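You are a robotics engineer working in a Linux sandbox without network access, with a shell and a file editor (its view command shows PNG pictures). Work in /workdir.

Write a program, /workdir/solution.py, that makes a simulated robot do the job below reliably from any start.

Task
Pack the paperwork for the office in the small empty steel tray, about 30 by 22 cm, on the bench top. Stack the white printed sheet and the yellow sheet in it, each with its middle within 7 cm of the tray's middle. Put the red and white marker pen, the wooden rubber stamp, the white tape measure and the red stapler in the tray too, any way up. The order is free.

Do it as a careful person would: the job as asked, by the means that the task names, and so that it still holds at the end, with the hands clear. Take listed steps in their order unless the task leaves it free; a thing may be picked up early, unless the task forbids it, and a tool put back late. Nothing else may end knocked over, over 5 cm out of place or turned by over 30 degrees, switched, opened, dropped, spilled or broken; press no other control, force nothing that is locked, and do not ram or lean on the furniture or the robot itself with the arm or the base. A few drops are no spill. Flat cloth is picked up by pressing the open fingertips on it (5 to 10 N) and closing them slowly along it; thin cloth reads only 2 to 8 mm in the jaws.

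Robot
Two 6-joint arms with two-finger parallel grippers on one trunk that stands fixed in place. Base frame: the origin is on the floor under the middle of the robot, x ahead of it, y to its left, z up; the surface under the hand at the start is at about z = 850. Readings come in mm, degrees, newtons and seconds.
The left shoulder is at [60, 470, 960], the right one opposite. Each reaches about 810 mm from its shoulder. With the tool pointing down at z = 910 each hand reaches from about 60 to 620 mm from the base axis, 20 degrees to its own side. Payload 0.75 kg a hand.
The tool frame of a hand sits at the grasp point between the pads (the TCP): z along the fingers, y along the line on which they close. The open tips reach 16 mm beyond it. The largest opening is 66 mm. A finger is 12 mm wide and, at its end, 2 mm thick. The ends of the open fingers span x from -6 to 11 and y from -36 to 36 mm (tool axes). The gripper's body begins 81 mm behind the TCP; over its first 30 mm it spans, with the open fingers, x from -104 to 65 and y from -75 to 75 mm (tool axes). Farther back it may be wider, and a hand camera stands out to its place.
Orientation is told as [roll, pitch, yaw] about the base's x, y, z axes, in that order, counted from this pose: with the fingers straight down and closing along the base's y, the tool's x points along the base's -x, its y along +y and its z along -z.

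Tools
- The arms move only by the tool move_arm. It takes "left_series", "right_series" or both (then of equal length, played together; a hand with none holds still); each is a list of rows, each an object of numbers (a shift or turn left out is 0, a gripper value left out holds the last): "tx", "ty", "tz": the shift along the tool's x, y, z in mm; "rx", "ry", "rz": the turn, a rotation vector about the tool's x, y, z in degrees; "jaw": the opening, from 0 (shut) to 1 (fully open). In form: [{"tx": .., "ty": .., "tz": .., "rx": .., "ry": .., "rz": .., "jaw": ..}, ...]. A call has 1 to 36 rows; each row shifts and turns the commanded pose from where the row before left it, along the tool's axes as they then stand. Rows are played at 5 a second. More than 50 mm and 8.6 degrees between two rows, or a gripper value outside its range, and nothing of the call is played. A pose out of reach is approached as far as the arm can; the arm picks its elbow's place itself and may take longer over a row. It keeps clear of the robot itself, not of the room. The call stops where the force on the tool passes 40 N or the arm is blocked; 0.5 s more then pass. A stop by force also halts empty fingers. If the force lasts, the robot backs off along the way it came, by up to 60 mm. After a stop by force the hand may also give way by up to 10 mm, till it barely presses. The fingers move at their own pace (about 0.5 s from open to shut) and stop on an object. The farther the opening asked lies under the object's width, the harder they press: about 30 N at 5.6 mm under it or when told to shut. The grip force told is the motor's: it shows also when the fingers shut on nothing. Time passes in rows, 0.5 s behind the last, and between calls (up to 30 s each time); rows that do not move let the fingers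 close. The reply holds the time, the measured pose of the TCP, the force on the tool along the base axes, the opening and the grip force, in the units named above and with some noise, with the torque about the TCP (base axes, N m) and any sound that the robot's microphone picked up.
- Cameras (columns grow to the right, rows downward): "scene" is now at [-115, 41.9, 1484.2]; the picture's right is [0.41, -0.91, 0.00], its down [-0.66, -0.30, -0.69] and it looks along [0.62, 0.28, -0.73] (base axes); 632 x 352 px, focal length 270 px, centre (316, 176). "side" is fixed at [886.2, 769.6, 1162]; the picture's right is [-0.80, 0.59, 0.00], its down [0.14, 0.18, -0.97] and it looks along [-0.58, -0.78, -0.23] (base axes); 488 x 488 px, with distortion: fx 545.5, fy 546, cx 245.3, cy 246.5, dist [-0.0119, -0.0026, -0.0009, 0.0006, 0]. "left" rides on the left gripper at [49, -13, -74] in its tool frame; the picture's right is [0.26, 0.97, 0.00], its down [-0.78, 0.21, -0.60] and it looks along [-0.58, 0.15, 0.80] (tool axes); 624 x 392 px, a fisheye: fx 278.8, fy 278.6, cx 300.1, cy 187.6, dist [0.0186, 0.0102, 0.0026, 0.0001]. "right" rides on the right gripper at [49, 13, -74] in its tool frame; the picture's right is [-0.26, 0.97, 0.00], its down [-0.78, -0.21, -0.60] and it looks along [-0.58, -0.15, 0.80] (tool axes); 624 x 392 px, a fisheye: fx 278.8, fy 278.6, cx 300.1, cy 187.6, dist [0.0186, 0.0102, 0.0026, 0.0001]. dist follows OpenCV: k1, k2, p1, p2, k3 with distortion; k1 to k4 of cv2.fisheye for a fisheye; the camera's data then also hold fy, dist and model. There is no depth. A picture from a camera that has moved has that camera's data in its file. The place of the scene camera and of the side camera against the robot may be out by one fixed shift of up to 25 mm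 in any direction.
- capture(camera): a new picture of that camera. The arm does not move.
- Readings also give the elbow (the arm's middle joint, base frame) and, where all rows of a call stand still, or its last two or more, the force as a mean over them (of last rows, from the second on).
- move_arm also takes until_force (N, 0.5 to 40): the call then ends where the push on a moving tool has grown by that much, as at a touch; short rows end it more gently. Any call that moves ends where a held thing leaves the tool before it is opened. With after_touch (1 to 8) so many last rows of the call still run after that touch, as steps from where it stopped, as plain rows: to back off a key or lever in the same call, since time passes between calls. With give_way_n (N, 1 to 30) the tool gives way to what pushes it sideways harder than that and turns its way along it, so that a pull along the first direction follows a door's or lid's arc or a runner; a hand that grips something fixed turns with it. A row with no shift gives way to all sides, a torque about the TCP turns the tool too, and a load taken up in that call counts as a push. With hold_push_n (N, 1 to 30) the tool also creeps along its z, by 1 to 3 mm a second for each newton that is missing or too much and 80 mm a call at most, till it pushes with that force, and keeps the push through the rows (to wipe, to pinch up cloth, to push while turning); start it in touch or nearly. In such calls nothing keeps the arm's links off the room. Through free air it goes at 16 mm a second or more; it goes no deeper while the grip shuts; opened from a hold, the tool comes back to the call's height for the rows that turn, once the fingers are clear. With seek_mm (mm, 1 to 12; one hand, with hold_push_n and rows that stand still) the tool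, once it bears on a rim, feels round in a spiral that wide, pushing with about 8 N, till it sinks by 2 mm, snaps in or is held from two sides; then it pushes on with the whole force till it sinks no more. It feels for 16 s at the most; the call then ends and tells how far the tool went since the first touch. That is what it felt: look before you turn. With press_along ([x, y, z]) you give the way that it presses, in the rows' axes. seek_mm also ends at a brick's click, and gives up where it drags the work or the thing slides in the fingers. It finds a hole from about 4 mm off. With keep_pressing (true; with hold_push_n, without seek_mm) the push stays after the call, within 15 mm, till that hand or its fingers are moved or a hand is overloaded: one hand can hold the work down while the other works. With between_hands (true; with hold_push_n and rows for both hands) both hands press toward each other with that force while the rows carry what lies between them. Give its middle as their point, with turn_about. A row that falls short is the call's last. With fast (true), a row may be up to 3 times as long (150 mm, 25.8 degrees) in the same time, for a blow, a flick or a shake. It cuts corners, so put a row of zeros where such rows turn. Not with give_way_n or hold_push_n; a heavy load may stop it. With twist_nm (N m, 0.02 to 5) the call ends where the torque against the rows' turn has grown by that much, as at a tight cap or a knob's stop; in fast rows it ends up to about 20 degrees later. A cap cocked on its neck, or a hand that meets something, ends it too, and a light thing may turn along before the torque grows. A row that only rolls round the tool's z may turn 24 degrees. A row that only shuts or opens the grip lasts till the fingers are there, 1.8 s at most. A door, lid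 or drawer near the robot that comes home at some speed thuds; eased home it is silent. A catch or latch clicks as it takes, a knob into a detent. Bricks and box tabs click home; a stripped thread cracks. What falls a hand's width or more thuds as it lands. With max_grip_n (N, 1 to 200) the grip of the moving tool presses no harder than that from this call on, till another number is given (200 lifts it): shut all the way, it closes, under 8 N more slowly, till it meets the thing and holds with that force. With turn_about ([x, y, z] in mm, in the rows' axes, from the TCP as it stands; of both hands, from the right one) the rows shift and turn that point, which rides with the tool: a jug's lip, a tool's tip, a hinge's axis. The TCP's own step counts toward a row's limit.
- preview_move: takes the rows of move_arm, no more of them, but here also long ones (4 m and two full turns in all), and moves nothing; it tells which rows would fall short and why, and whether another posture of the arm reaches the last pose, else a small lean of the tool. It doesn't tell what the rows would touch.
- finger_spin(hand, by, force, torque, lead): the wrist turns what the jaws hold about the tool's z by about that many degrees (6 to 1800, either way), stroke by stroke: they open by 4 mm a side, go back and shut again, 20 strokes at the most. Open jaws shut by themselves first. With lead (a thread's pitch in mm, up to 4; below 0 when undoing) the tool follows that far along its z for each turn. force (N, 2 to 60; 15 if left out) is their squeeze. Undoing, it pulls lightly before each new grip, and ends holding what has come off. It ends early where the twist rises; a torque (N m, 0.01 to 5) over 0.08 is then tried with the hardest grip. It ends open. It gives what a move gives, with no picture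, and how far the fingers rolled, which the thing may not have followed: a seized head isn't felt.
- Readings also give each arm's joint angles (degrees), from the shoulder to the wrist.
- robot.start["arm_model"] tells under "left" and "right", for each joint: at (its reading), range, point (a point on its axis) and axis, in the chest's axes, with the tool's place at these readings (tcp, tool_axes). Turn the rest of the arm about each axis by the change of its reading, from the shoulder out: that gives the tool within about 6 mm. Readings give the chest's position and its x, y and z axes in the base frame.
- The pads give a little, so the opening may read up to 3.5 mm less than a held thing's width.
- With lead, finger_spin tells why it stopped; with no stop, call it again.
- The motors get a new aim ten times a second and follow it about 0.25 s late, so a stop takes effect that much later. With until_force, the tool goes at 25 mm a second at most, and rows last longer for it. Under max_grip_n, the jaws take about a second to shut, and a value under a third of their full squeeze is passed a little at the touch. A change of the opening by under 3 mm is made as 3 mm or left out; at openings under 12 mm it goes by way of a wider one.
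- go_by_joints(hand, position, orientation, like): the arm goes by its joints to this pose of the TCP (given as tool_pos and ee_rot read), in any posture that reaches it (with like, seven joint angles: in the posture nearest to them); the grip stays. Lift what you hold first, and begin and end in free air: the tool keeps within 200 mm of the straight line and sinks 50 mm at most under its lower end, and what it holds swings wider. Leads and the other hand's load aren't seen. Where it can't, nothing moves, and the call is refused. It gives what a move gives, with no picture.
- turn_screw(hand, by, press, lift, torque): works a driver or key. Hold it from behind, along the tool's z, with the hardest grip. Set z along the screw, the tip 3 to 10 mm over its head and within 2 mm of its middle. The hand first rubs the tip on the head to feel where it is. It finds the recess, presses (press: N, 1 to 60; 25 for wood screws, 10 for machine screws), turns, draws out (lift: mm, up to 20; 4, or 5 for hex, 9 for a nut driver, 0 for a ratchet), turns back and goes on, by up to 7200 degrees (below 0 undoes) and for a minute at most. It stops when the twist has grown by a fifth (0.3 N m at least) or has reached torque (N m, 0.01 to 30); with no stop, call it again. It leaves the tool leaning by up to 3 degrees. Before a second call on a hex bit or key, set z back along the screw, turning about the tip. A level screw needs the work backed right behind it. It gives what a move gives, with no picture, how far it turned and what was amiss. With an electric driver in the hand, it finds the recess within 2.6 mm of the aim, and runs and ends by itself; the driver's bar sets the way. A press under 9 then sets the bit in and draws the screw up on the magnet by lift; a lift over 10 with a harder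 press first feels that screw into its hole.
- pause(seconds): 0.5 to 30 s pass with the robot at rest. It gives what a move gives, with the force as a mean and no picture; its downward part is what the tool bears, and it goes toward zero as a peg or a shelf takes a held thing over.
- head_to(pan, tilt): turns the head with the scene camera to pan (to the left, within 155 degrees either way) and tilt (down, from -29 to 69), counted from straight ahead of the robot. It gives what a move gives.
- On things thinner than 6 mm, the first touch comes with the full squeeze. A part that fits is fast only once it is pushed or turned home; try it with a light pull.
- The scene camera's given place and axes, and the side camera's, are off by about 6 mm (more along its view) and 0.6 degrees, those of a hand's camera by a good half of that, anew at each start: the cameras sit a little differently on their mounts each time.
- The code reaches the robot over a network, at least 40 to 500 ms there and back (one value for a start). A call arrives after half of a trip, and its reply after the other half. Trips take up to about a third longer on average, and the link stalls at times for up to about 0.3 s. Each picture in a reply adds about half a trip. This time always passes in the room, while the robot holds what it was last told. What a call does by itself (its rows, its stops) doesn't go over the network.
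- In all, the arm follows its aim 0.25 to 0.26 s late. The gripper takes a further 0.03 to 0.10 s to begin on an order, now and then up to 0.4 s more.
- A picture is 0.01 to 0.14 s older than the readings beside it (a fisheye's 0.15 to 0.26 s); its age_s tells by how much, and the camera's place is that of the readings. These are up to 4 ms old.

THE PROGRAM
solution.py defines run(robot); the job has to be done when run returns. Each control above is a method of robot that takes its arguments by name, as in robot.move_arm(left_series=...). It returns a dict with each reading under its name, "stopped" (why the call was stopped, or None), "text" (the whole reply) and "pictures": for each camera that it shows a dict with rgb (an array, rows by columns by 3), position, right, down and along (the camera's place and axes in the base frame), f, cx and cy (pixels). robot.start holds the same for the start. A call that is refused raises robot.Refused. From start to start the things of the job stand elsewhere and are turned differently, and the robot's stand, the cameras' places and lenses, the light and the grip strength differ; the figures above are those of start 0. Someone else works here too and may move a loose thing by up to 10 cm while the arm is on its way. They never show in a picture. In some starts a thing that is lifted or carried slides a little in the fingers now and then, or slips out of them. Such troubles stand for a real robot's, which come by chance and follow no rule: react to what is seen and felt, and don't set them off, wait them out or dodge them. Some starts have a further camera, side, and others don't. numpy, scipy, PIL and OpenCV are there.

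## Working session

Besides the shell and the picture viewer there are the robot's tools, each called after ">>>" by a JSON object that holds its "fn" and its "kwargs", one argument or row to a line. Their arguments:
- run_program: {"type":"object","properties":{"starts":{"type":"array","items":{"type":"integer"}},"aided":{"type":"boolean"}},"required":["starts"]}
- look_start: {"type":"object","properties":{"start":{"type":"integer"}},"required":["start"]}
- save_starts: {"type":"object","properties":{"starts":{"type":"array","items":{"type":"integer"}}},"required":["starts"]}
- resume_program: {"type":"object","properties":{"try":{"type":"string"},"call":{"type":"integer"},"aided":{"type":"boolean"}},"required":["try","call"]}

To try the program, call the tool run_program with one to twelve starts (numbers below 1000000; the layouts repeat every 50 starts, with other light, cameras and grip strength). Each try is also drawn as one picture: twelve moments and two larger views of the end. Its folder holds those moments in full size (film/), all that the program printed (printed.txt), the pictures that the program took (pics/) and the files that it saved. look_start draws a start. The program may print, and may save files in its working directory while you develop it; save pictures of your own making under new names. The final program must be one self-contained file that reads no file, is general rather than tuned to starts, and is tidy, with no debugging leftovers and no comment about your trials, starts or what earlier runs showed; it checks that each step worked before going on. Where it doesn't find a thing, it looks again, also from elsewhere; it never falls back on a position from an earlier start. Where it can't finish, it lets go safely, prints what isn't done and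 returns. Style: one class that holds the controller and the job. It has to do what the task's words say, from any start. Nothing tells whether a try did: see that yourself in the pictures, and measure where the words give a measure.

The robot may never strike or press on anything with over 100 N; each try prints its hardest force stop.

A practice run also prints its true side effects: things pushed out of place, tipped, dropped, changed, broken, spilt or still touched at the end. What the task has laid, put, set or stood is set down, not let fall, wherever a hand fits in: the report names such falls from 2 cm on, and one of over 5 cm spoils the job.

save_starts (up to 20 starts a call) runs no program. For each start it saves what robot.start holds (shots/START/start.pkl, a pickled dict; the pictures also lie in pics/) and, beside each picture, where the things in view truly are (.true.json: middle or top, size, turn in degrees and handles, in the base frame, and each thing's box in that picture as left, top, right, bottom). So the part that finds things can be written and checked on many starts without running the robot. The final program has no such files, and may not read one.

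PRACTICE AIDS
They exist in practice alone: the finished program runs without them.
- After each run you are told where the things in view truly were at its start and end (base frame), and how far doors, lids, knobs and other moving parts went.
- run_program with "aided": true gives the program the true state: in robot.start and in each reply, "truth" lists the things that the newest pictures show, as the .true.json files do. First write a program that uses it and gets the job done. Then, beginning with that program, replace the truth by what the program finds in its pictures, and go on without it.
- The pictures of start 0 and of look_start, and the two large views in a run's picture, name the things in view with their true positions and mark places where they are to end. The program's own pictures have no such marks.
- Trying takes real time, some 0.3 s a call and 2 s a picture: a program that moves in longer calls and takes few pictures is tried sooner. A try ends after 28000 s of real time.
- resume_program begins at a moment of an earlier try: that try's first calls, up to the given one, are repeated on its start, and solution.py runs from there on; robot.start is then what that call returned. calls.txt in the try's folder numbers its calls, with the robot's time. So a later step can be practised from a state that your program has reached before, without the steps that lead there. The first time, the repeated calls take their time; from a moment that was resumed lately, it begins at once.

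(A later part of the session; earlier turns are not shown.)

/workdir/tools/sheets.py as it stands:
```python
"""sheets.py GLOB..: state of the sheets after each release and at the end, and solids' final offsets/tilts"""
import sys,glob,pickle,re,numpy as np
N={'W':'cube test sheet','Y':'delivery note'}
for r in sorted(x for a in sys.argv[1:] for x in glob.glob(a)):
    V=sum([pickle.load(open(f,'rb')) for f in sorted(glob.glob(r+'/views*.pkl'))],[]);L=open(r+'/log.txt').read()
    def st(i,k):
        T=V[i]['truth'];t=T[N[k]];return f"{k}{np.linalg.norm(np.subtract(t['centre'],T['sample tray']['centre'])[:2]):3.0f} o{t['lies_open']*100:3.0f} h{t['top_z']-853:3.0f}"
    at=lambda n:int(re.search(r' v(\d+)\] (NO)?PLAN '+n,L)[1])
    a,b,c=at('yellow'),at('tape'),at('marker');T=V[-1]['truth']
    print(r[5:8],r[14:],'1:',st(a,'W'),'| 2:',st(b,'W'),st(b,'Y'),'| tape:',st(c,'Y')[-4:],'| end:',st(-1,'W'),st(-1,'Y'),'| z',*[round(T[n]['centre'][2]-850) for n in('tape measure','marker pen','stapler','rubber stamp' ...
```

>>> {"fn": "run_program", "kwargs": {
  "starts": [80,82,84,85,86,87],
  "aided": true
}}

```text
start 80: the program ran to its end; ended at 457 s after 190 calls; force stops 2, the hardest at 40 N; side effects: none; picture: runs/036_start80/film.png
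truly, at the start (base frame, mm): cube test sheet middle [410.0, -90.0, 850.0], its own corners [[493.0, 8.0, 850.0], [345.0, 21.0, 850.0], [327.0, -188.0, 850.0], [475.0, -201.0, 850.0]], 100% lying open; sample tray middle [440.0, 150.0, 872.0], turned 0.0 degrees; delivery note middle [410.0, 390.0, 850.0], its own corners [[471.0, 503.0, 850.0], [324.0, 485.0, 850.0], [349.0, 277.0, 850.0], [496.0, 295.0, 850.0]], 100% lying open; marker pen middle [616.0, -259.0, 859.0], turned -95.0 degrees; rubber stamp middle [336.0, -343.0, 889.0], turned -113.0 degrees; stapler middle [659.0, -45.0, 866.0], turned 168.0 degrees; tape measure middle [753.0, 235.0, 883.0], turned -139.0 degrees; rebound hammer plunger middle [700.0, 267.0, 875.0], slid to -0.0 (shut 0.0, open 60.0); mould oil pot middle [730.0, 130.0, 872.0], turned -90.0 degrees; stapler arm middle [658.0, -45.0, 891.0], turned to -0.0 degrees (shut 0.0, open 9.0); rebound hammer middle [700.0, 420.0, 877.0], turned -90.0 degrees
truly, at the end (base frame, mm): cube test sheet middle [525.0, 168.0, 857.0], its own corners [[583.0, 104.0, 878.0], [562.0, 249.0, 866.0], [549.0, 247.0, 855.0], [578.0, 102.0, 854.0]], 46% lying open; sample tray middle [440.0, 150.0, 872.0], turned 0.0 degrees; delivery note middle [449.0, 148.0, 860.0], its own corners [[557.0, 93.0, 869.0], [531.0, 238.0, 858.0], [340.0, 200.0, 854.0], [370.0, 57.0, 870.0]], 92% lying open; marker pen middle [348.0, 141.0, 862.0], turned -83.0 degrees; rubber stamp middle [330.0, 95.0, 893.0], turned -84.0 degrees; stapler middle [461.0, 182.0, 871.0], turned -133.0 degrees; tape measure middle [520.0, 174.0, 890.0], turned -127.0 degrees; probe thermometer middle [340.0, -670.0, 860.0], turned -90.0 degrees; cover meter middle [450.0, -731.0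, 893.0], turned -90.0 degrees; mould of fresh concrete middle [640.0, -550.0, 906.0], turned -90.0 degrees; duster middle [415.0, 815.0, 863.0], its own corners [[477.0, 887.0, 852.0], [487.0, 812.0, 856.0], [332.0, 773.0, 851.0], [366.0, 868.0, 851.0]], 36% lying open; stapler arm middle [460.0, 182.0, 896.0], turned to -0.0 degrees (shut 0.0, open 9.0); mould of fresh concrete middle [640.0, -720.0, 906.0], turned -90.0 degrees; rebound hammer middle [700.0, 420.0, 877.0], turned -90.0 degrees; bench scale tare button middle [744.0, -410.0, 914.0], slid to -0.0 (shut 0.0, open 2.0); concrete cube middle [400.0, -900.0, 900.0], turned -90.0 degrees
truly, parts that move: rebound hammer plunger slides from 0 (shut) to 60 (open) mm: -0 at the start, -0 to -0 on the way, -0 at the end; stapler arm turns from 0 (shut) to 9 (open) degrees: -0 at the start, -0 to -0 on the way, -0 at the end; bench scale tare button slides from 0 (shut) to 2 (open) mm: -0 at the start, -0 to -0 on the way, -0 at the end; ultrasonic pulse tester sliding probe slides from 0 (shut) to 46 (open) mm: 0 at the start, 0 to 0 on the way, 0 at the end; ultrasonic pulse tester power switch turns from 0 (shut) to 60 (open) degrees: 0 at the start, 0 to 0 on the way, 0 at the end; ultrasonic pulse tester pulse button slides from 0 (shut) to 4 (open) mm: -0 at the start, -0 to -0 on the way, -0 at the end; cube height gauge jaw slides from 0 (shut) to 80 (open) mm: 0.3 at the start, 0.3 to 0.3 on the way, 0.3 at the end; tag printer print button slides from 0 (shut) to 4 (open) mm: -0 at the start, -0 to -0 on the way, -0 at the end
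Everything is in the tray.

start 82: the program ran to its end; ended at 396 s after 184 calls; force stops 0; side effects: none; picture: runs/036_start82/film.png
truly, at the start (base frame, mm): cube test sheet middle [360.0, -40.0, 850.0], its own corners [[443.0, 58.0, 850.0], [295.0, 71.0, 850.0], [277.0, -138.0, 850.0], [425.0, -151.0, 850.0]], 100% lying open; sample tray middle [390.0, 200.0, 872.0], turned 0.0 degrees; delivery note middle [360.0, 440.0, 850.0], its own corners [[421.0, 553.0, 850.0], [274.0, 535.0, 850.0], [299.0, 327.0, 850.0], [446.0, 345.0, 850.0]], 100% lying open; marker pen middle [553.0, -283.0, 859.0], turned 137.0 degrees; rubber stamp middle [298.0, -289.0, 889.0], turned 132.0 degrees; stapler middle [524.0, 10.0, 866.0], turned -149.0 degrees; tape measure middle [562.0, 375.0, 883.0], turned -4.0 degrees; stapler arm middle [523.0, 9.0, 891.0], turned to -0.0 degrees (shut 0.0, open 9.0); rebound hammer plunger middle [650.0, 317.0, 875.0], slid to -0.0 (shut 0.0, open 60.0); mould oil pot middle [680.0, 180.0, 872.0], turned -90.0 degrees
truly, at the end (base frame, mm): cube test sheet middle [388.0, 197.0, 856.0], its own corners [[314.0, 294.0, 854.0], [280.0, 150.0, 854.0], [444.0, 96.0, 858.0], [504.0, 232.0, 854.0]], 91% lying open; sample tray middle [390.0, 200.0, 872.0], turned 0.0 degrees; delivery note middle [390.0, 200.0, 860.0], its own corners [[479.0, 125.0, 854.0], [479.0, 273.0, 854.0], [304.0, 278.0, 856.0], [296.0, 130.0, 855.0]], 88% lying open; marker pen middle [293.0, 186.0, 862.0], turned -92.0 degrees; rubber stamp middle [487.0, 128.0, 894.0], turned 159.0 degrees; stapler middle [359.0, 187.0, 872.0], turned -103.0 degrees; tape measure middle [463.0, 227.0, 888.0], turned -30.0 degrees; probe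 thermometer middle [290.0, -620.0, 860.0], turned -90.0 degrees; cover meter middle [400.0, -681.0, 893.0], turned -90.0 degrees; mould of fresh concrete middle [590.0, -500.0, 906.0], turned -90.0 degrees; mould of fresh concrete middle [590.0, -670.0, 906.0], turned -90.0 degrees; rebound hammer middle [650.0, 470.0, 877.0], turned -90.0 degrees; stapler arm middle [356.0, 186.0, 897.0], turned to -0.0 degrees (shut 0.0, open 9.0); concrete cube middle [350.0, -850.0, 900.0], turned -90.0 degrees; bench scale tare button middle [694.0, -360.0, 914.0], slid to -0.0 (shut 0.0, open 2.0); rebound hammer plunger middle [650.0, 317.0, 875.0], slid to -0.0 (shut 0.0, open 60.0)
truly, parts that move: stapler arm turns from 0 (shut) to 9 (open) degrees: -0 at the start, -0 to -0 on the way, -0 at the end; rebound hammer plunger slides from 0 (shut) to 60 (open) mm: -0 at the start, -0 to -0 on the way, -0 at the end; bench scale tare button slides from 0 (shut) to 2 (open) mm: -0 at the start, -0 to -0 on the way, -0 at the end; ultrasonic pulse tester sliding probe slides from 0 (shut) to 46 (open) mm: 0 at the start, 0 to 0 on the way, 0 at the end; ultrasonic pulse tester power switch turns from 0 (shut) to 60 (open) degrees: 0 at the start, 0 to 0 on the way, 0 at the end; ultrasonic pulse tester pulse button slides from 0 (shut) to 4 (open) mm: -0 at the start, -0 to -0 on the way, -0 at the end; cube height gauge jaw slides from 0 (shut) to 80 (open) mm: 0.3 at the start, 0.3 to 0.3 on the way, 0.3 at the end; tag printer print button slides from 0 (shut) to 4 (open) mm: -0 at the start, -0 to -0 on the way, -0 at the end
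Everything is in the tray.

start 84: the program ran to its end; ended at 438 s after 191 calls; force stops 0; side effects: none; picture: runs/036_start84/film.png
truly, at the start (base frame, mm): cube test sheet middle [360.0, -90.0, 850.0], its own corners [[443.0, 8.0, 850.0], [295.0, 21.0, 850.0], [277.0, -188.0, 850.0], [425.0, -201.0, 850.0]], 100% lying open; sample tray middle [390.0, 150.0, 872.0], turned 0.0 degrees; delivery note middle [360.0, 390.0, 850.0], its own corners [[421.0, 503.0, 850.0], [274.0, 485.0, 850.0], [299.0, 277.0, 850.0], [446.0, 295.0, 850.0]], 100% lying open; marker pen middle [508.0, -297.0, 859.0], turned -114.0 degrees; rubber stamp middle [409.0, -329.0, 889.0], turned 32.0 degrees; stapler middle [531.0, -38.0, 866.0], turned 5.0 degrees; tape measure middle [696.0, 250.0, 883.0], turned -137.0 degrees; stapler arm middle [532.0, -38.0, 891.0], turned to -0.0 degrees (shut 0.0, open 9.0); rebound hammer plunger middle [650.0, 267.0, 875.0], slid to -0.0 (shut 0.0, open 60.0)
truly, at the end (base frame, mm): cube test sheet middle [353.0, 148.0, 856.0], its own corners [[268.0, 231.0, 856.0], [252.0, 84.0, 854.0], [445.0, 69.0, 854.0], [453.0, 217.0, 854.0]], 93% lying open; sample tray middle [390.0, 150.0, 872.0], turned 0.0 degrees; delivery note middle [375.0, 147.0, 858.0], its own corners [[474.0, 87.0, 854.0], [451.0, 233.0, 855.0], [281.0, 208.0, 855.0], [295.0, 61.0, 854.0]], 86% lying open; marker pen middle [295.0, 116.0, 864.0], turned -99.0 degrees; rubber stamp middle [279.0, 161.0, 893.0], turned 81.0 degrees; stapler middle [367.0, 135.0, 873.0], turned 58.0 degrees; tape measure middle [463.0, 174.0, 888.0], turned 159.0 degrees; probe thermometer middle [290.0, -670.0, 860.0], turned -90.0 degrees; mould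 of fresh concrete middle [590.0, -550.0, 906.0], turned -90.0 degrees; cover meter middle [400.0, -731.0, 893.0], turned -90.0 degrees; mould of fresh concrete middle [590.0, -720.0, 906.0], turned -90.0 degrees; rebound hammer middle [648.0, 420.0, 877.0], turned -91.0 degrees; duster middle [365.0, 815.0, 863.0], its own corners [[427.0, 887.0, 852.0], [437.0, 812.0, 856.0], [282.0, 773.0, 851.0], [316.0, 868.0, 851.0]], 36% lying open; bench scale tare button middle [694.0, -410.0, 914.0], slid to -0.0 (shut 0.0, open 2.0); stapler arm middle [370.0, 135.0, 898.0], turned to -0.0 degrees (shut 0.0, open 9.0); concrete cube middle [350.0, -900.0, 900.0], turned -90.0 degrees
truly, parts that move: stapler arm turns from 0 (shut) to 9 (open) degrees: -0 at the start, -0 to -0 on the way, -0 at the end; rebound hammer plunger slides from 0 (shut) to 60 (open) mm: -0 at the start, -0 to -0 on the way, -0 at the end; bench scale tare button slides from 0 (shut) to 2 (open) mm: -0 at the start, -0 to -0 on the way, -0 at the end; ultrasonic pulse tester sliding probe slides from 0 (shut) to 46 (open) mm: 0 at the start, 0 to 0 on the way, 0 at the end; ultrasonic pulse tester power switch turns from 0 (shut) to 60 (open) degrees: 0 at the start, 0 to 0 on the way, 0 at the end; ultrasonic pulse tester pulse button slides from 0 (shut) to 4 (open) mm: -0 at the start, -0 to -0 on the way, -0 at the end; cube height gauge jaw slides from 0 (shut) to 80 (open) mm: 0.3 at the start, 0.3 to 0.3 on the way, 0.3 at the end; tag printer print button slides from 0 (shut) to 4 (open) mm: -0 at the start, -0 to -0 on the way, -0 at the end
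Everything is in the tray.

start 85: the program ran to its end; ended at 434 s after 211 calls; force stops 0; side effects: none; picture: runs/036_start85/film.png
truly, at the start (base frame, mm): cube test sheet middle [360.0, -90.0, 850.0], its own corners [[443.0, 8.0, 850.0], [295.0, 21.0, 850.0], [277.0, -188.0, 850.0], [425.0, -201.0, 850.0]], 100% lying open; sample tray middle [390.0, 150.0, 872.0], turned 0.0 degrees; delivery note middle [360.0, 390.0, 850.0], its own corners [[421.0, 503.0, 850.0], [274.0, 485.0, 850.0], [299.0, 277.0, 850.0], [446.0, 295.0, 850.0]], 100% lying open; marker pen middle [492.0, -113.0, 859.0], turned -84.0 degrees; rubber stamp middle [281.0, -336.0, 889.0], turned 101.0 degrees; stapler middle [603.0, -75.0, 866.0], turned -157.0 degrees; tape measure middle [608.0, 230.0, 883.0], turned 102.0 degrees; rebound hammer plunger middle [650.0, 267.0, 875.0], slid to -0.0 (shut 0.0, open 60.0); stapler arm middle [602.0, -76.0, 891.0], turned to -0.0 degrees (shut 0.0, open 9.0); mould oil pot middle [680.0, 130.0, 872.0], turned -90.0 degrees; rebound hammer middle [650.0, 420.0, 877.0], turned -90.0 degrees
truly, at the end (base frame, mm): cube test sheet middle [355.0, 150.0, 856.0], its own corners [[272.0, 235.0, 854.0], [251.0, 88.0, 854.0], [445.0, 66.0, 854.0], [460.0, 213.0, 854.0]], 94% lying open; sample tray middle [390.0, 150.0, 872.0], turned 0.0 degrees; delivery note middle [377.0, 149.0, 859.0], its own corners [[481.0, 93.0, 854.0], [455.0, 239.0, 854.0], [273.0, 202.0, 857.0], [302.0, 57.0, 854.0]], 90% lying open; marker pen middle [274.0, 154.0, 862.0], turned -79.0 degrees; rubber stamp middle [492.0, 97.0, 893.0], turned 108.0 degrees; stapler middle [365.0, 143.0, 877.0], turned -105.0 degrees; tape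 measure middle [460.0, 175.0, 888.0], turned 92.0 degrees; probe thermometer middle [290.0, -670.0, 860.0], turned -90.0 degrees; cover meter middle [400.0, -731.0, 893.0], turned -90.0 degrees; mould of fresh concrete middle [590.0, -550.0, 906.0], turned -90.0 degrees; mould of fresh concrete middle [590.0, -720.0, 906.0], turned -90.0 degrees; rebound hammer middle [650.0, 420.0, 877.0], turned -90.0 degrees; duster middle [365.0, 815.0, 863.0], its own corners [[427.0, 887.0, 852.0], [437.0, 812.0, 856.0], [282.0, 773.0, 851.0], [316.0, 868.0, 851.0]], 36% lying open; bench scale tare button middle [694.0, -410.0, 914.0], slid to -0.0 (shut 0.0, open 2.0); stapler arm middle [365.0, 139.0, 902.0], turned to -0.0 degrees (shut 0.0, open 9.0); concrete cube middle [350.0, -900.0, 900.0], turned -90.0 degrees
truly, parts that move: rebound hammer plunger slides from 0 (shut) to 60 (open) mm: -0 at the start, -0 to -0 on the way, -0 at the end; stapler arm turns from 0 (shut) to 9 (open) degrees: -0 at the start, -0 to -0 on the way, -0 at the end; bench scale tare button slides from 0 (shut) to 2 (open) mm: -0 at the start, -0 to -0 on the way, -0 at the end; ultrasonic pulse tester sliding probe slides from 0 (shut) to 46 (open) mm: 0 at the start, 0 to 0 on the way, 0 at the end; ultrasonic pulse tester power switch turns from 0 (shut) to 60 (open) degrees: 0 at the start, 0 to 0 on the way, 0 at the end; ultrasonic pulse tester pulse button slides from 0 (shut) to 4 (open) mm: -0 at the start, -0 to -0 on the way, -0 at the end; cube height gauge jaw slides from 0 (shut) to 80 (open) mm: 0.3 at the start, 0.3 to 0.3 on the way, 0.3 at the end; tag printer lid turns from 0 (shut) to 85 (open) degrees: -0 at the start, -0 to -0 on the way, -0 at the end
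Everything is in the tray.

start 86: the program ran to its end; ended at 346 s after 185 calls; force stops 3, the hardest at 40 N; side effects: none; picture: runs/036_start86/film.png
truly, at the start (base frame, mm): cube test sheet middle [360.0, -40.0, 850.0], its own corners [[443.0, 58.0, 850.0], [295.0, 71.0, 850.0], [277.0, -138.0, 850.0], [425.0, -151.0, 850.0]], 100% lying open; sample tray middle [390.0, 200.0, 872.0], turned 0.0 degrees; delivery note middle [360.0, 440.0, 850.0], its own corners [[421.0, 553.0, 850.0], [274.0, 535.0, 850.0], [299.0, 327.0, 850.0], [446.0, 345.0, 850.0]], 100% lying open; marker pen middle [440.0, -238.0, 859.0], turned 180.0 degrees; rubber stamp middle [316.0, -296.0, 889.0], turned 101.0 degrees; stapler middle [602.0, 34.0, 866.0], turned 74.0 degrees; tape measure middle [709.0, 264.0, 883.0], turned -7.0 degrees; stapler arm middle [602.0, 35.0, 891.0], turned to -0.0 degrees (shut 0.0, open 9.0); rebound hammer plunger middle [650.0, 318.0, 875.0], slid to -0.0 (shut 0.0, open 60.0); mould oil pot middle [680.0, 180.0, 872.0], turned -90.0 degrees
truly, at the end (base frame, mm): cube test sheet middle [416.0, 202.0, 855.0], its own corners [[313.0, 278.0, 854.0], [314.0, 130.0, 854.0], [513.0, 124.0, 854.0], [522.0, 271.0, 854.0]], 100% lying open; sample tray middle [390.0, 200.0, 872.0], turned 0.0 degrees; delivery note middle [406.0, 200.0, 859.0], its own corners [[510.0, 143.0, 854.0], [483.0, 288.0, 855.0], [303.0, 258.0, 855.0], [327.0, 112.0, 855.0]], 90% lying open; marker pen middle [306.0, 173.0, 863.0], turned 90.0 degrees; rubber stamp middle [486.0, 148.0, 894.0], turned 85.0 degrees; stapler middle [344.0, 215.0, 870.0], turned 89.0 degrees; tape measure middle [458.0, 240.0, 888.0], turned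 -12.0 degrees; probe thermometer middle [290.0, -620.0, 860.0], turned -90.0 degrees; cover meter middle [400.0, -681.0, 893.0], turned -90.0 degrees; mould of fresh concrete middle [590.0, -500.0, 906.0], turned -90.0 degrees; mould of fresh concrete middle [590.0, -670.0, 906.0], turned -90.0 degrees; stapler arm middle [344.0, 216.0, 896.0], turned to -0.0 degrees (shut 0.0, open 9.0); rebound hammer middle [650.0, 470.0, 877.0], turned -90.0 degrees; concrete cube middle [350.0, -850.0, 900.0], turned -90.0 degrees; rebound hammer plunger middle [650.0, 318.0, 875.0], slid to -0.0 (shut 0.0, open 60.0); duster middle [365.0, 865.0, 863.0], its own corners [[426.0, 937.0, 852.0], [437.0, 862.0, 856.0], [282.0, 823.0, 851.0], [316.0, 918.0, 851.0]], 36% lying open
truly, parts that move: stapler arm turns from 0 (shut) to 9 (open) degrees: -0 at the start, -0 to -0 on the way, -0 at the end; rebound hammer plunger slides from 0 (shut) to 60 (open) mm: -0 at the start, -0 to -0 on the way, -0 at the end; bench scale tare button slides from 0 (shut) to 2 (open) mm: -0 at the start, -0 to -0 on the way, -0 at the end; ultrasonic pulse tester sliding probe slides from 0 (shut) to 46 (open) mm: 0 at the start, 0 to 0 on the way, 0 at the end; ultrasonic pulse tester power switch turns from 0 (shut) to 60 (open) degrees: 0 at the start, 0 to 0 on the way, 0 at the end; ultrasonic pulse tester pulse button slides from 0 (shut) to 4 (open) mm: -0 at the start, -0 to -0 on the way, -0 at the end; cube height gauge jaw slides from 0 (shut) to 80 (open) mm: 0.3 at the start, 0.3 to 0.3 on the way, 0.3 at the end; tag printer print button slides from 0 (shut) to 4 (open) mm: -0 at the start, -0 to -0 on the way, -0 at the end
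Everything is in the tray.

start 87: the program ran to its end; ended at 406 s after 211 calls; force stops 0; side effects: none; picture: runs/036_start87/film.png
truly, at the start (base frame, mm): cube test sheet middle [360.0, -140.0, 850.0], its own corners [[443.0, -42.0, 850.0], [295.0, -29.0, 850.0], [277.0, -238.0, 850.0], [425.0, -251.0, 850.0]], 100% lying open; sample tray middle [390.0, 100.0, 872.0], turned 0.0 degrees; delivery note middle [360.0, 340.0, 850.0], its own corners [[421.0, 453.0, 850.0], [274.0, 435.0, 850.0], [299.0, 227.0, 850.0], [446.0, 245.0, 850.0]], 100% lying open; marker pen middle [435.0, -413.0, 859.0], turned -142.0 degrees; rubber stamp middle [332.0, -313.0, 889.0], turned -8.0 degrees; stapler middle [589.0, -322.0, 866.0], turned 117.0 degrees; tape measure middle [559.0, 264.0, 883.0], turned 162.0 degrees; stapler arm middle [588.0, -321.0, 891.0], turned to -0.0 degrees (shut 0.0, open 9.0); rebound hammer plunger middle [650.0, 218.0, 875.0], slid to -0.0 (shut 0.0, open 60.0); mould oil pot middle [680.0, 80.0, 872.0], turned -90.0 degrees; rebound hammer middle [650.0, 370.0, 877.0], turned -90.0 degrees
truly, at the end (base frame, mm): cube test sheet middle [348.0, 94.0, 855.0], its own corners [[451.0, 21.0, 854.0], [444.0, 169.0, 854.0], [253.0, 171.0, 856.0], [244.0, 24.0, 855.0]], 97% lying open; sample tray middle [390.0, 100.0, 872.0], turned 0.0 degrees; delivery note middle [372.0, 101.0, 857.0], its own corners [[474.0, 42.0, 854.0], [449.0, 188.0, 854.0], [273.0, 164.0, 855.0], [291.0, 17.0, 854.0]], 88% lying open; marker pen middle [291.0, 92.0, 862.0], turned -79.0 degrees; rubber stamp middle [340.0, 136.0, 896.0], turned 27.0 degrees; stapler middle [421.0, 62.0, 874.0], turned -166.0 degrees; tape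 measure middle [462.0, 140.0, 888.0], turned 150.0 degrees; probe thermometer middle [290.0, -720.0, 860.0], turned -90.0 degrees; mould of fresh concrete middle [590.0, -600.0, 906.0], turned -90.0 degrees; duster middle [365.0, 765.0, 863.0], its own corners [[426.0, 837.0, 852.0], [437.0, 762.0, 856.0], [282.0, 723.0, 851.0], [316.0, 818.0, 851.0]], 36% lying open; cover meter middle [400.0, -781.0, 893.0], turned -90.0 degrees; bench scale tare button middle [694.0, -460.0, 914.0], slid to -0.0 (shut 0.0, open 2.0); rebound hammer middle [650.0, 370.0, 877.0], turned -90.0 degrees; mould of fresh concrete middle [590.0, -770.0, 906.0], turned -90.0 degrees
truly, parts that move: stapler arm turns from 0 (shut) to 9 (open) degrees: -0 at the start, -0 to -0 on the way, -0 at the end; rebound hammer plunger slides from 0 (shut) to 60 (open) mm: -0 at the start, -0 to -0 on the way, -0 at the end; ultrasonic pulse tester sliding probe slides from 0 (shut) to 46 (open) mm: 0 at the start, 0 to 0 on the way, 0 at the end; bench scale tare button slides from 0 (shut) to 2 (open) mm: -0 at the start, -0 to -0 on the way, -0 at the end; ultrasonic pulse tester power switch turns from 0 (shut) to 60 (open) degrees: 0 at the start, 0 to 0 on the way, 0 at the end; reference stone chest basalt drawer slides from 0 (shut) to 270 (open) mm: 0 at the start, 0 to 0 on the way, 0 at the end; ultrasonic pulse tester pulse button slides from 0 (shut) to 4 (open) mm: -0 at the start, -0 to -0 on the way, -0 at the end; cube height gauge jaw slides from 0 (shut) to 80 (open) mm: 0.3 at the start, 0.3 to 0.3 on the way, 0.3 at the end
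Everything is in the tray.
```

```bash
cd /workdir && ls && ls runs | tail -20 && wc -l src/* && python3 tools/sheets.py 'runs/036*' | cut -c1-220 | head -40
```

```text
core.py
exp
pics
runs
shots
solution.py
src
start0
tools
view
033_start70
033_start71
034_start72
034_start73
034_start74
034_start75
034_start76
034_start77
035_start78
035_start79
035_start80
035_start81
035_start82
035_start83
036_start80
036_start82
036_start84
036_start85
036_start86
036_start87
  112 src/00_head.py
  206 src/10_motion.py
  182 src/20_camera.py
  175 src/30_find.py
   86 src/40_map.py
  154 src/50_plan.py
  108 src/55_track.py
  179 src/60_job.py
    4 src/90_run.py
 1206 total
036 80 1: W 57 o 47 h 30 | 2: W 94 o 48 h 29 Y 10 o 90 h 37 | tape: h 29 | end: W 87 o 46 h 25 Y  9 o 92 h 39 | z 40 12 21 43
036 82 1: W  0 o 89 h 24 | 2: W  4 o 91 h 17 Y  3 o 92 h 33 | tape: h 30 | end: W  4 o 91 h 15 Y  0 o 88 h 32 | z 38 12 22 44
036 84 1: W  3 o 89 h 27 | 2: W 32 o 90 h 24 Y 15 o 88 h 46 | tape: h 49 | end: W 37 o 93 h 23 Y 15 o 86 h 23 | z 38 14 23 43
036 85 1: W  3 o 89 h 27 | 2: W 31 o 90 h 23 Y 14 o 92 h 42 | tape: h 41 | end: W 35 o 94 h 17 Y 13 o 90 h 26 | z 38 12 27 43
036 86 1: W  6 o 88 h 25 | 2: W 29 o 98 h 14 Y 17 o 92 h 31 | tape: h 30 | end: W 26 o100 h 14 Y 16 o 90 h 29 | z 38 13 20 44
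036 87 1: W 10 o 91 h 21 | 2: W 41 o 96 h 17 Y 19 o 90 h 28 | tape: h 27 | end: W 42 o 97 h 10 Y 18 o 88 h 11 | z 38 12 24 46
```

```bash
cd /workdir && cat src/60_job.py
```

```text
    # ------------------------------------------------------------------ handling

    def approach(self, plan):
        """Goes over a thing and corrects the grasp by a picture; False if that belies a place that is not sure."""
        hand, thing = plan.hand, self.things[plan.name]
        above = self.raised(hand, plan.place, plan.axes, plan.hover)
        if not self.travel(hand, self.inverse(hand, above, plan.axes)[0]):
            return False
        self.anchor(hand)
        self.set_opening(hand, plan.opening)
        if not self.confirm(plan.name, self.look(hand)):
            return plan.sure
        seen = self.things[plan.name]
        spin = self.turn("z", seen.yaw - thing.yaw)
        plan.place, plan.axes = seen.place + spin @ (plan.place - thing.place), spin @ plan.axes
        return True

    def lower_to(self, hand, place, axes, leeway):
        """Comes down to a pose in stages, making up for the arm's lag; False if held up by more than the leeway."""
        for rise, step in ((22, 14), (0, 7)):
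            self.take_up_lag(hand)
            for _ in range(2):
                if self.line_to(hand, self.raised(hand, place, axes, rise), axes, step):
                    break
            if self.pose(hand)[0][2] > place[2] + rise + leeway:
                return False
        return True

    def slide_on(self, plan):
        """Slides the fingers, tips first, over the tapering top of a thing whose body is too wide for them."""
        top = self.things[plan.name].axes[:, 2]
        return (self.lower_to(plan.hand, plan.place + 22 * top, plan.axes, 12)
                and self.line_to(plan.hand, plan.place - 18 * top, plan.axes, 4))

    def rub(self, hand, opening):
        """Presses the fingertips on a sheet and slowly moves them together or apart."""
        for _ in range(3):
            self.press(hand, SHEET_PRESS)
            if self.set_opening(hand, opening, step=3.4):
                break
        self.press(hand, -SHEET_PRESS)

    def holds(self, plan):
        least, most = (0.5, 8) if plan.flat else (0.6 * plan.width, plan.width + 15)
        return least < self.opening(plan.hand) < most

    def take(self, plan):
        """Comes down on a thing and pinches or grips it; returns whether it is held as planned."""
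        hand, too_wide = plan.hand, plan.width == FULL_OPENING
        if not (self.slide_on(plan) if too_wide else self.lower_to(hand, plan.place, plan.axes, 12)):
            return False
        if plan.flat:
            self.rub(hand, 0)
            return self.holds(plan)
        self.set_opening(hand, plan.width - 4, step=6)
        self.set_opening(hand, 0)
        return self.holds(plan) and (plan.sure or self.off_centre(self.things[plan.name], self.look(hand)) <= 30)

    def haul(self, plan):
        """Slides the held thing a little toward the shoulder, by the freest way."""
        inward = (SHOULDER[plan.hand] - plan.place) * (1, 1, 0)
        angles = np.arange(-45, 46, 15)
        steps = 22 * self.turn("z", angles) @ inward / np.linalg.norm(inward) / np.cos(np.radians(angles))[:, None]
        gaps = [self.clearance(plan.field, plan.place + n * steps, plan.axes[None], plan.balls) for n in (1, 2)]
        step = steps[np.argmax(np.min(gaps, 0, initial=30) - abs(angles) / 8)]
        self.line_to(plan.hand, plan.place, plan.axes, 7)
        plan.place = plan.place + step
        self.note_shift(plan.name, step[:2])
        self.line_to(plan.hand, plan.place, plan.axes, 4)

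    def lift(self, plan):
        """Lifts the held thing to the start of its route; if it is too far out for the shoulder, draws it nearer."""
        hand = plan.hand
        for _ in range(7):
            shoulder = self.joints(hand)[1]
            self.line_to(hand, *self.forward(hand, plan.route[0]), 14)
            if not self.holds(plan):
                break
            if self.joints(hand)[1] < plan.route[0][1] + 2.5:
                self.take_up_lag(hand)
                return True
            if self.joints(hand)[1] < shoulder - 1.5:
                self.take_up_lag(hand)
            else:
                self.haul(plan)
                route = self.route(plan)
                plan.route = plan.route if route is None else route
        return False

    def turn_back(self, plan):
        passed = abs(plan.route - self.goal[plan.hand]).sum(1).argmin()
        self.pass_along(plan.hand, self.even_path(plan.hand, plan.route[passed::-1]))

    def deliver(self, plan):
        """Carries the held thing along its route and lowers it, to another spot if the tray has been moved."""
        hand = plan.hand
        for _ in range(3):
            if not (self.lift(plan) and self.pass_along(hand, plan.route[1:]) and self.holds(plan)):
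                break
            if not (plan.in_tray and self.tray_moved(self.look(hand))):
                return self.lower_to(hand, plan.end_place, plan.end_axes, 25) and self.holds(plan)
            self.turn_back(plan)
            amended = self.plan_for(plan.name, [plan])
            if amended is None:
                break
            vars(plan).update(vars(amended))
        return False

    def let_go(self, plan):
        """Opens the fingers, smoothing out a sheet with them, and withdraws upward."""
        hand = plan.hand
        if plan.flat and self.holds(plan):
            self.rub(hand, SHEET_SPREAD)
        else:
            self.set_opening(hand, max(plan.width, self.opening(hand)) + 18, step=5.5)
        place, axes = self.pose(hand)
        self.line_to(hand, self.raised(hand, place, axes, plan.hover), axes, 14)
        self.set_opening(hand, FULL_OPENING)

    def check_delivery(self, plan):
        """Looks where a thing that has been set down really lies; if it is hidden, it counts as where it was let go."""
        name, thing, view = plan.name, self.things[plan.name], self.look(plan.hand)
        self.things[name] = laid = self.lay(thing.kind, thing.attitude, plan.end_spot, plan.end_yaw)
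        if plan.in_tray:
            self.tray_moved(view)
        if plan.flat:
            self.spot_in(name, [view], laid.spot, 130)
        if not (self.packed(name) if plan.flat else self.confirm(name, view)):
            self.spot_in(name, [view] + self.look_around(laid.spot), laid.spot, 130)
        self.things.setdefault(name, laid)

    def transfer(self, plan):
        """Takes a thing and sets it down as planned (True), or else where it was; then finds out where it is."""
        hand = plan.hand
        taken = self.take(plan)
        delivered = taken and self.deliver(plan)
        if taken and not delivered and self.holds(plan):
            self.turn_back(plan)
            self.lower_to(hand, plan.place, plan.axes, np.inf)
        spot = self.pose(hand)[0][:2]
        self.let_go(plan)
        if delivered:
            self.check_delivery(plan)
        else:
            self.seek(plan.name, spot)
        return delivered

    # ------------------------------------------------------------------ the job

    def pack(self, name):
        """Sets one thing down in the tray, trying other grasps where one fails."""
        tried, last, set_down = [], None, True
        for _ in range(ATTEMPTS):
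            if not {name, "tray"} <= set(self.things) or (self.packed(name) and set_down):
                return
            thing, plan = self.things[name], self.plan(name, tried)
            if plan is None:
                return
            plan.sure = last is not None and self.apart(last, thing) < 30  # a closer look has borne out its place
            last = thing
            if self.approach(plan):
                tried.append((plan.hand, plan.place, plan.axes))
                set_down = self.transfer(plan)
            else:
                self.seek(name, thing.spot)

    def do_job(self):
        self.take_stock()
        for group in (SHEETS, SOLIDS):
            for name in group:
                self.pack(name)
            if not all(map(self.packed, group)):
                self.take_stock()
                for name in group:
                    self.pack(name)
        for hand in HANDS:
            self.travel(hand, PARKED)
        left_out = [name for name in ITEMS if not self.packed(name)]
        print("Not in the tray: " + ", ".join(left_out) if left_out else "Everything is in the tray.")
```

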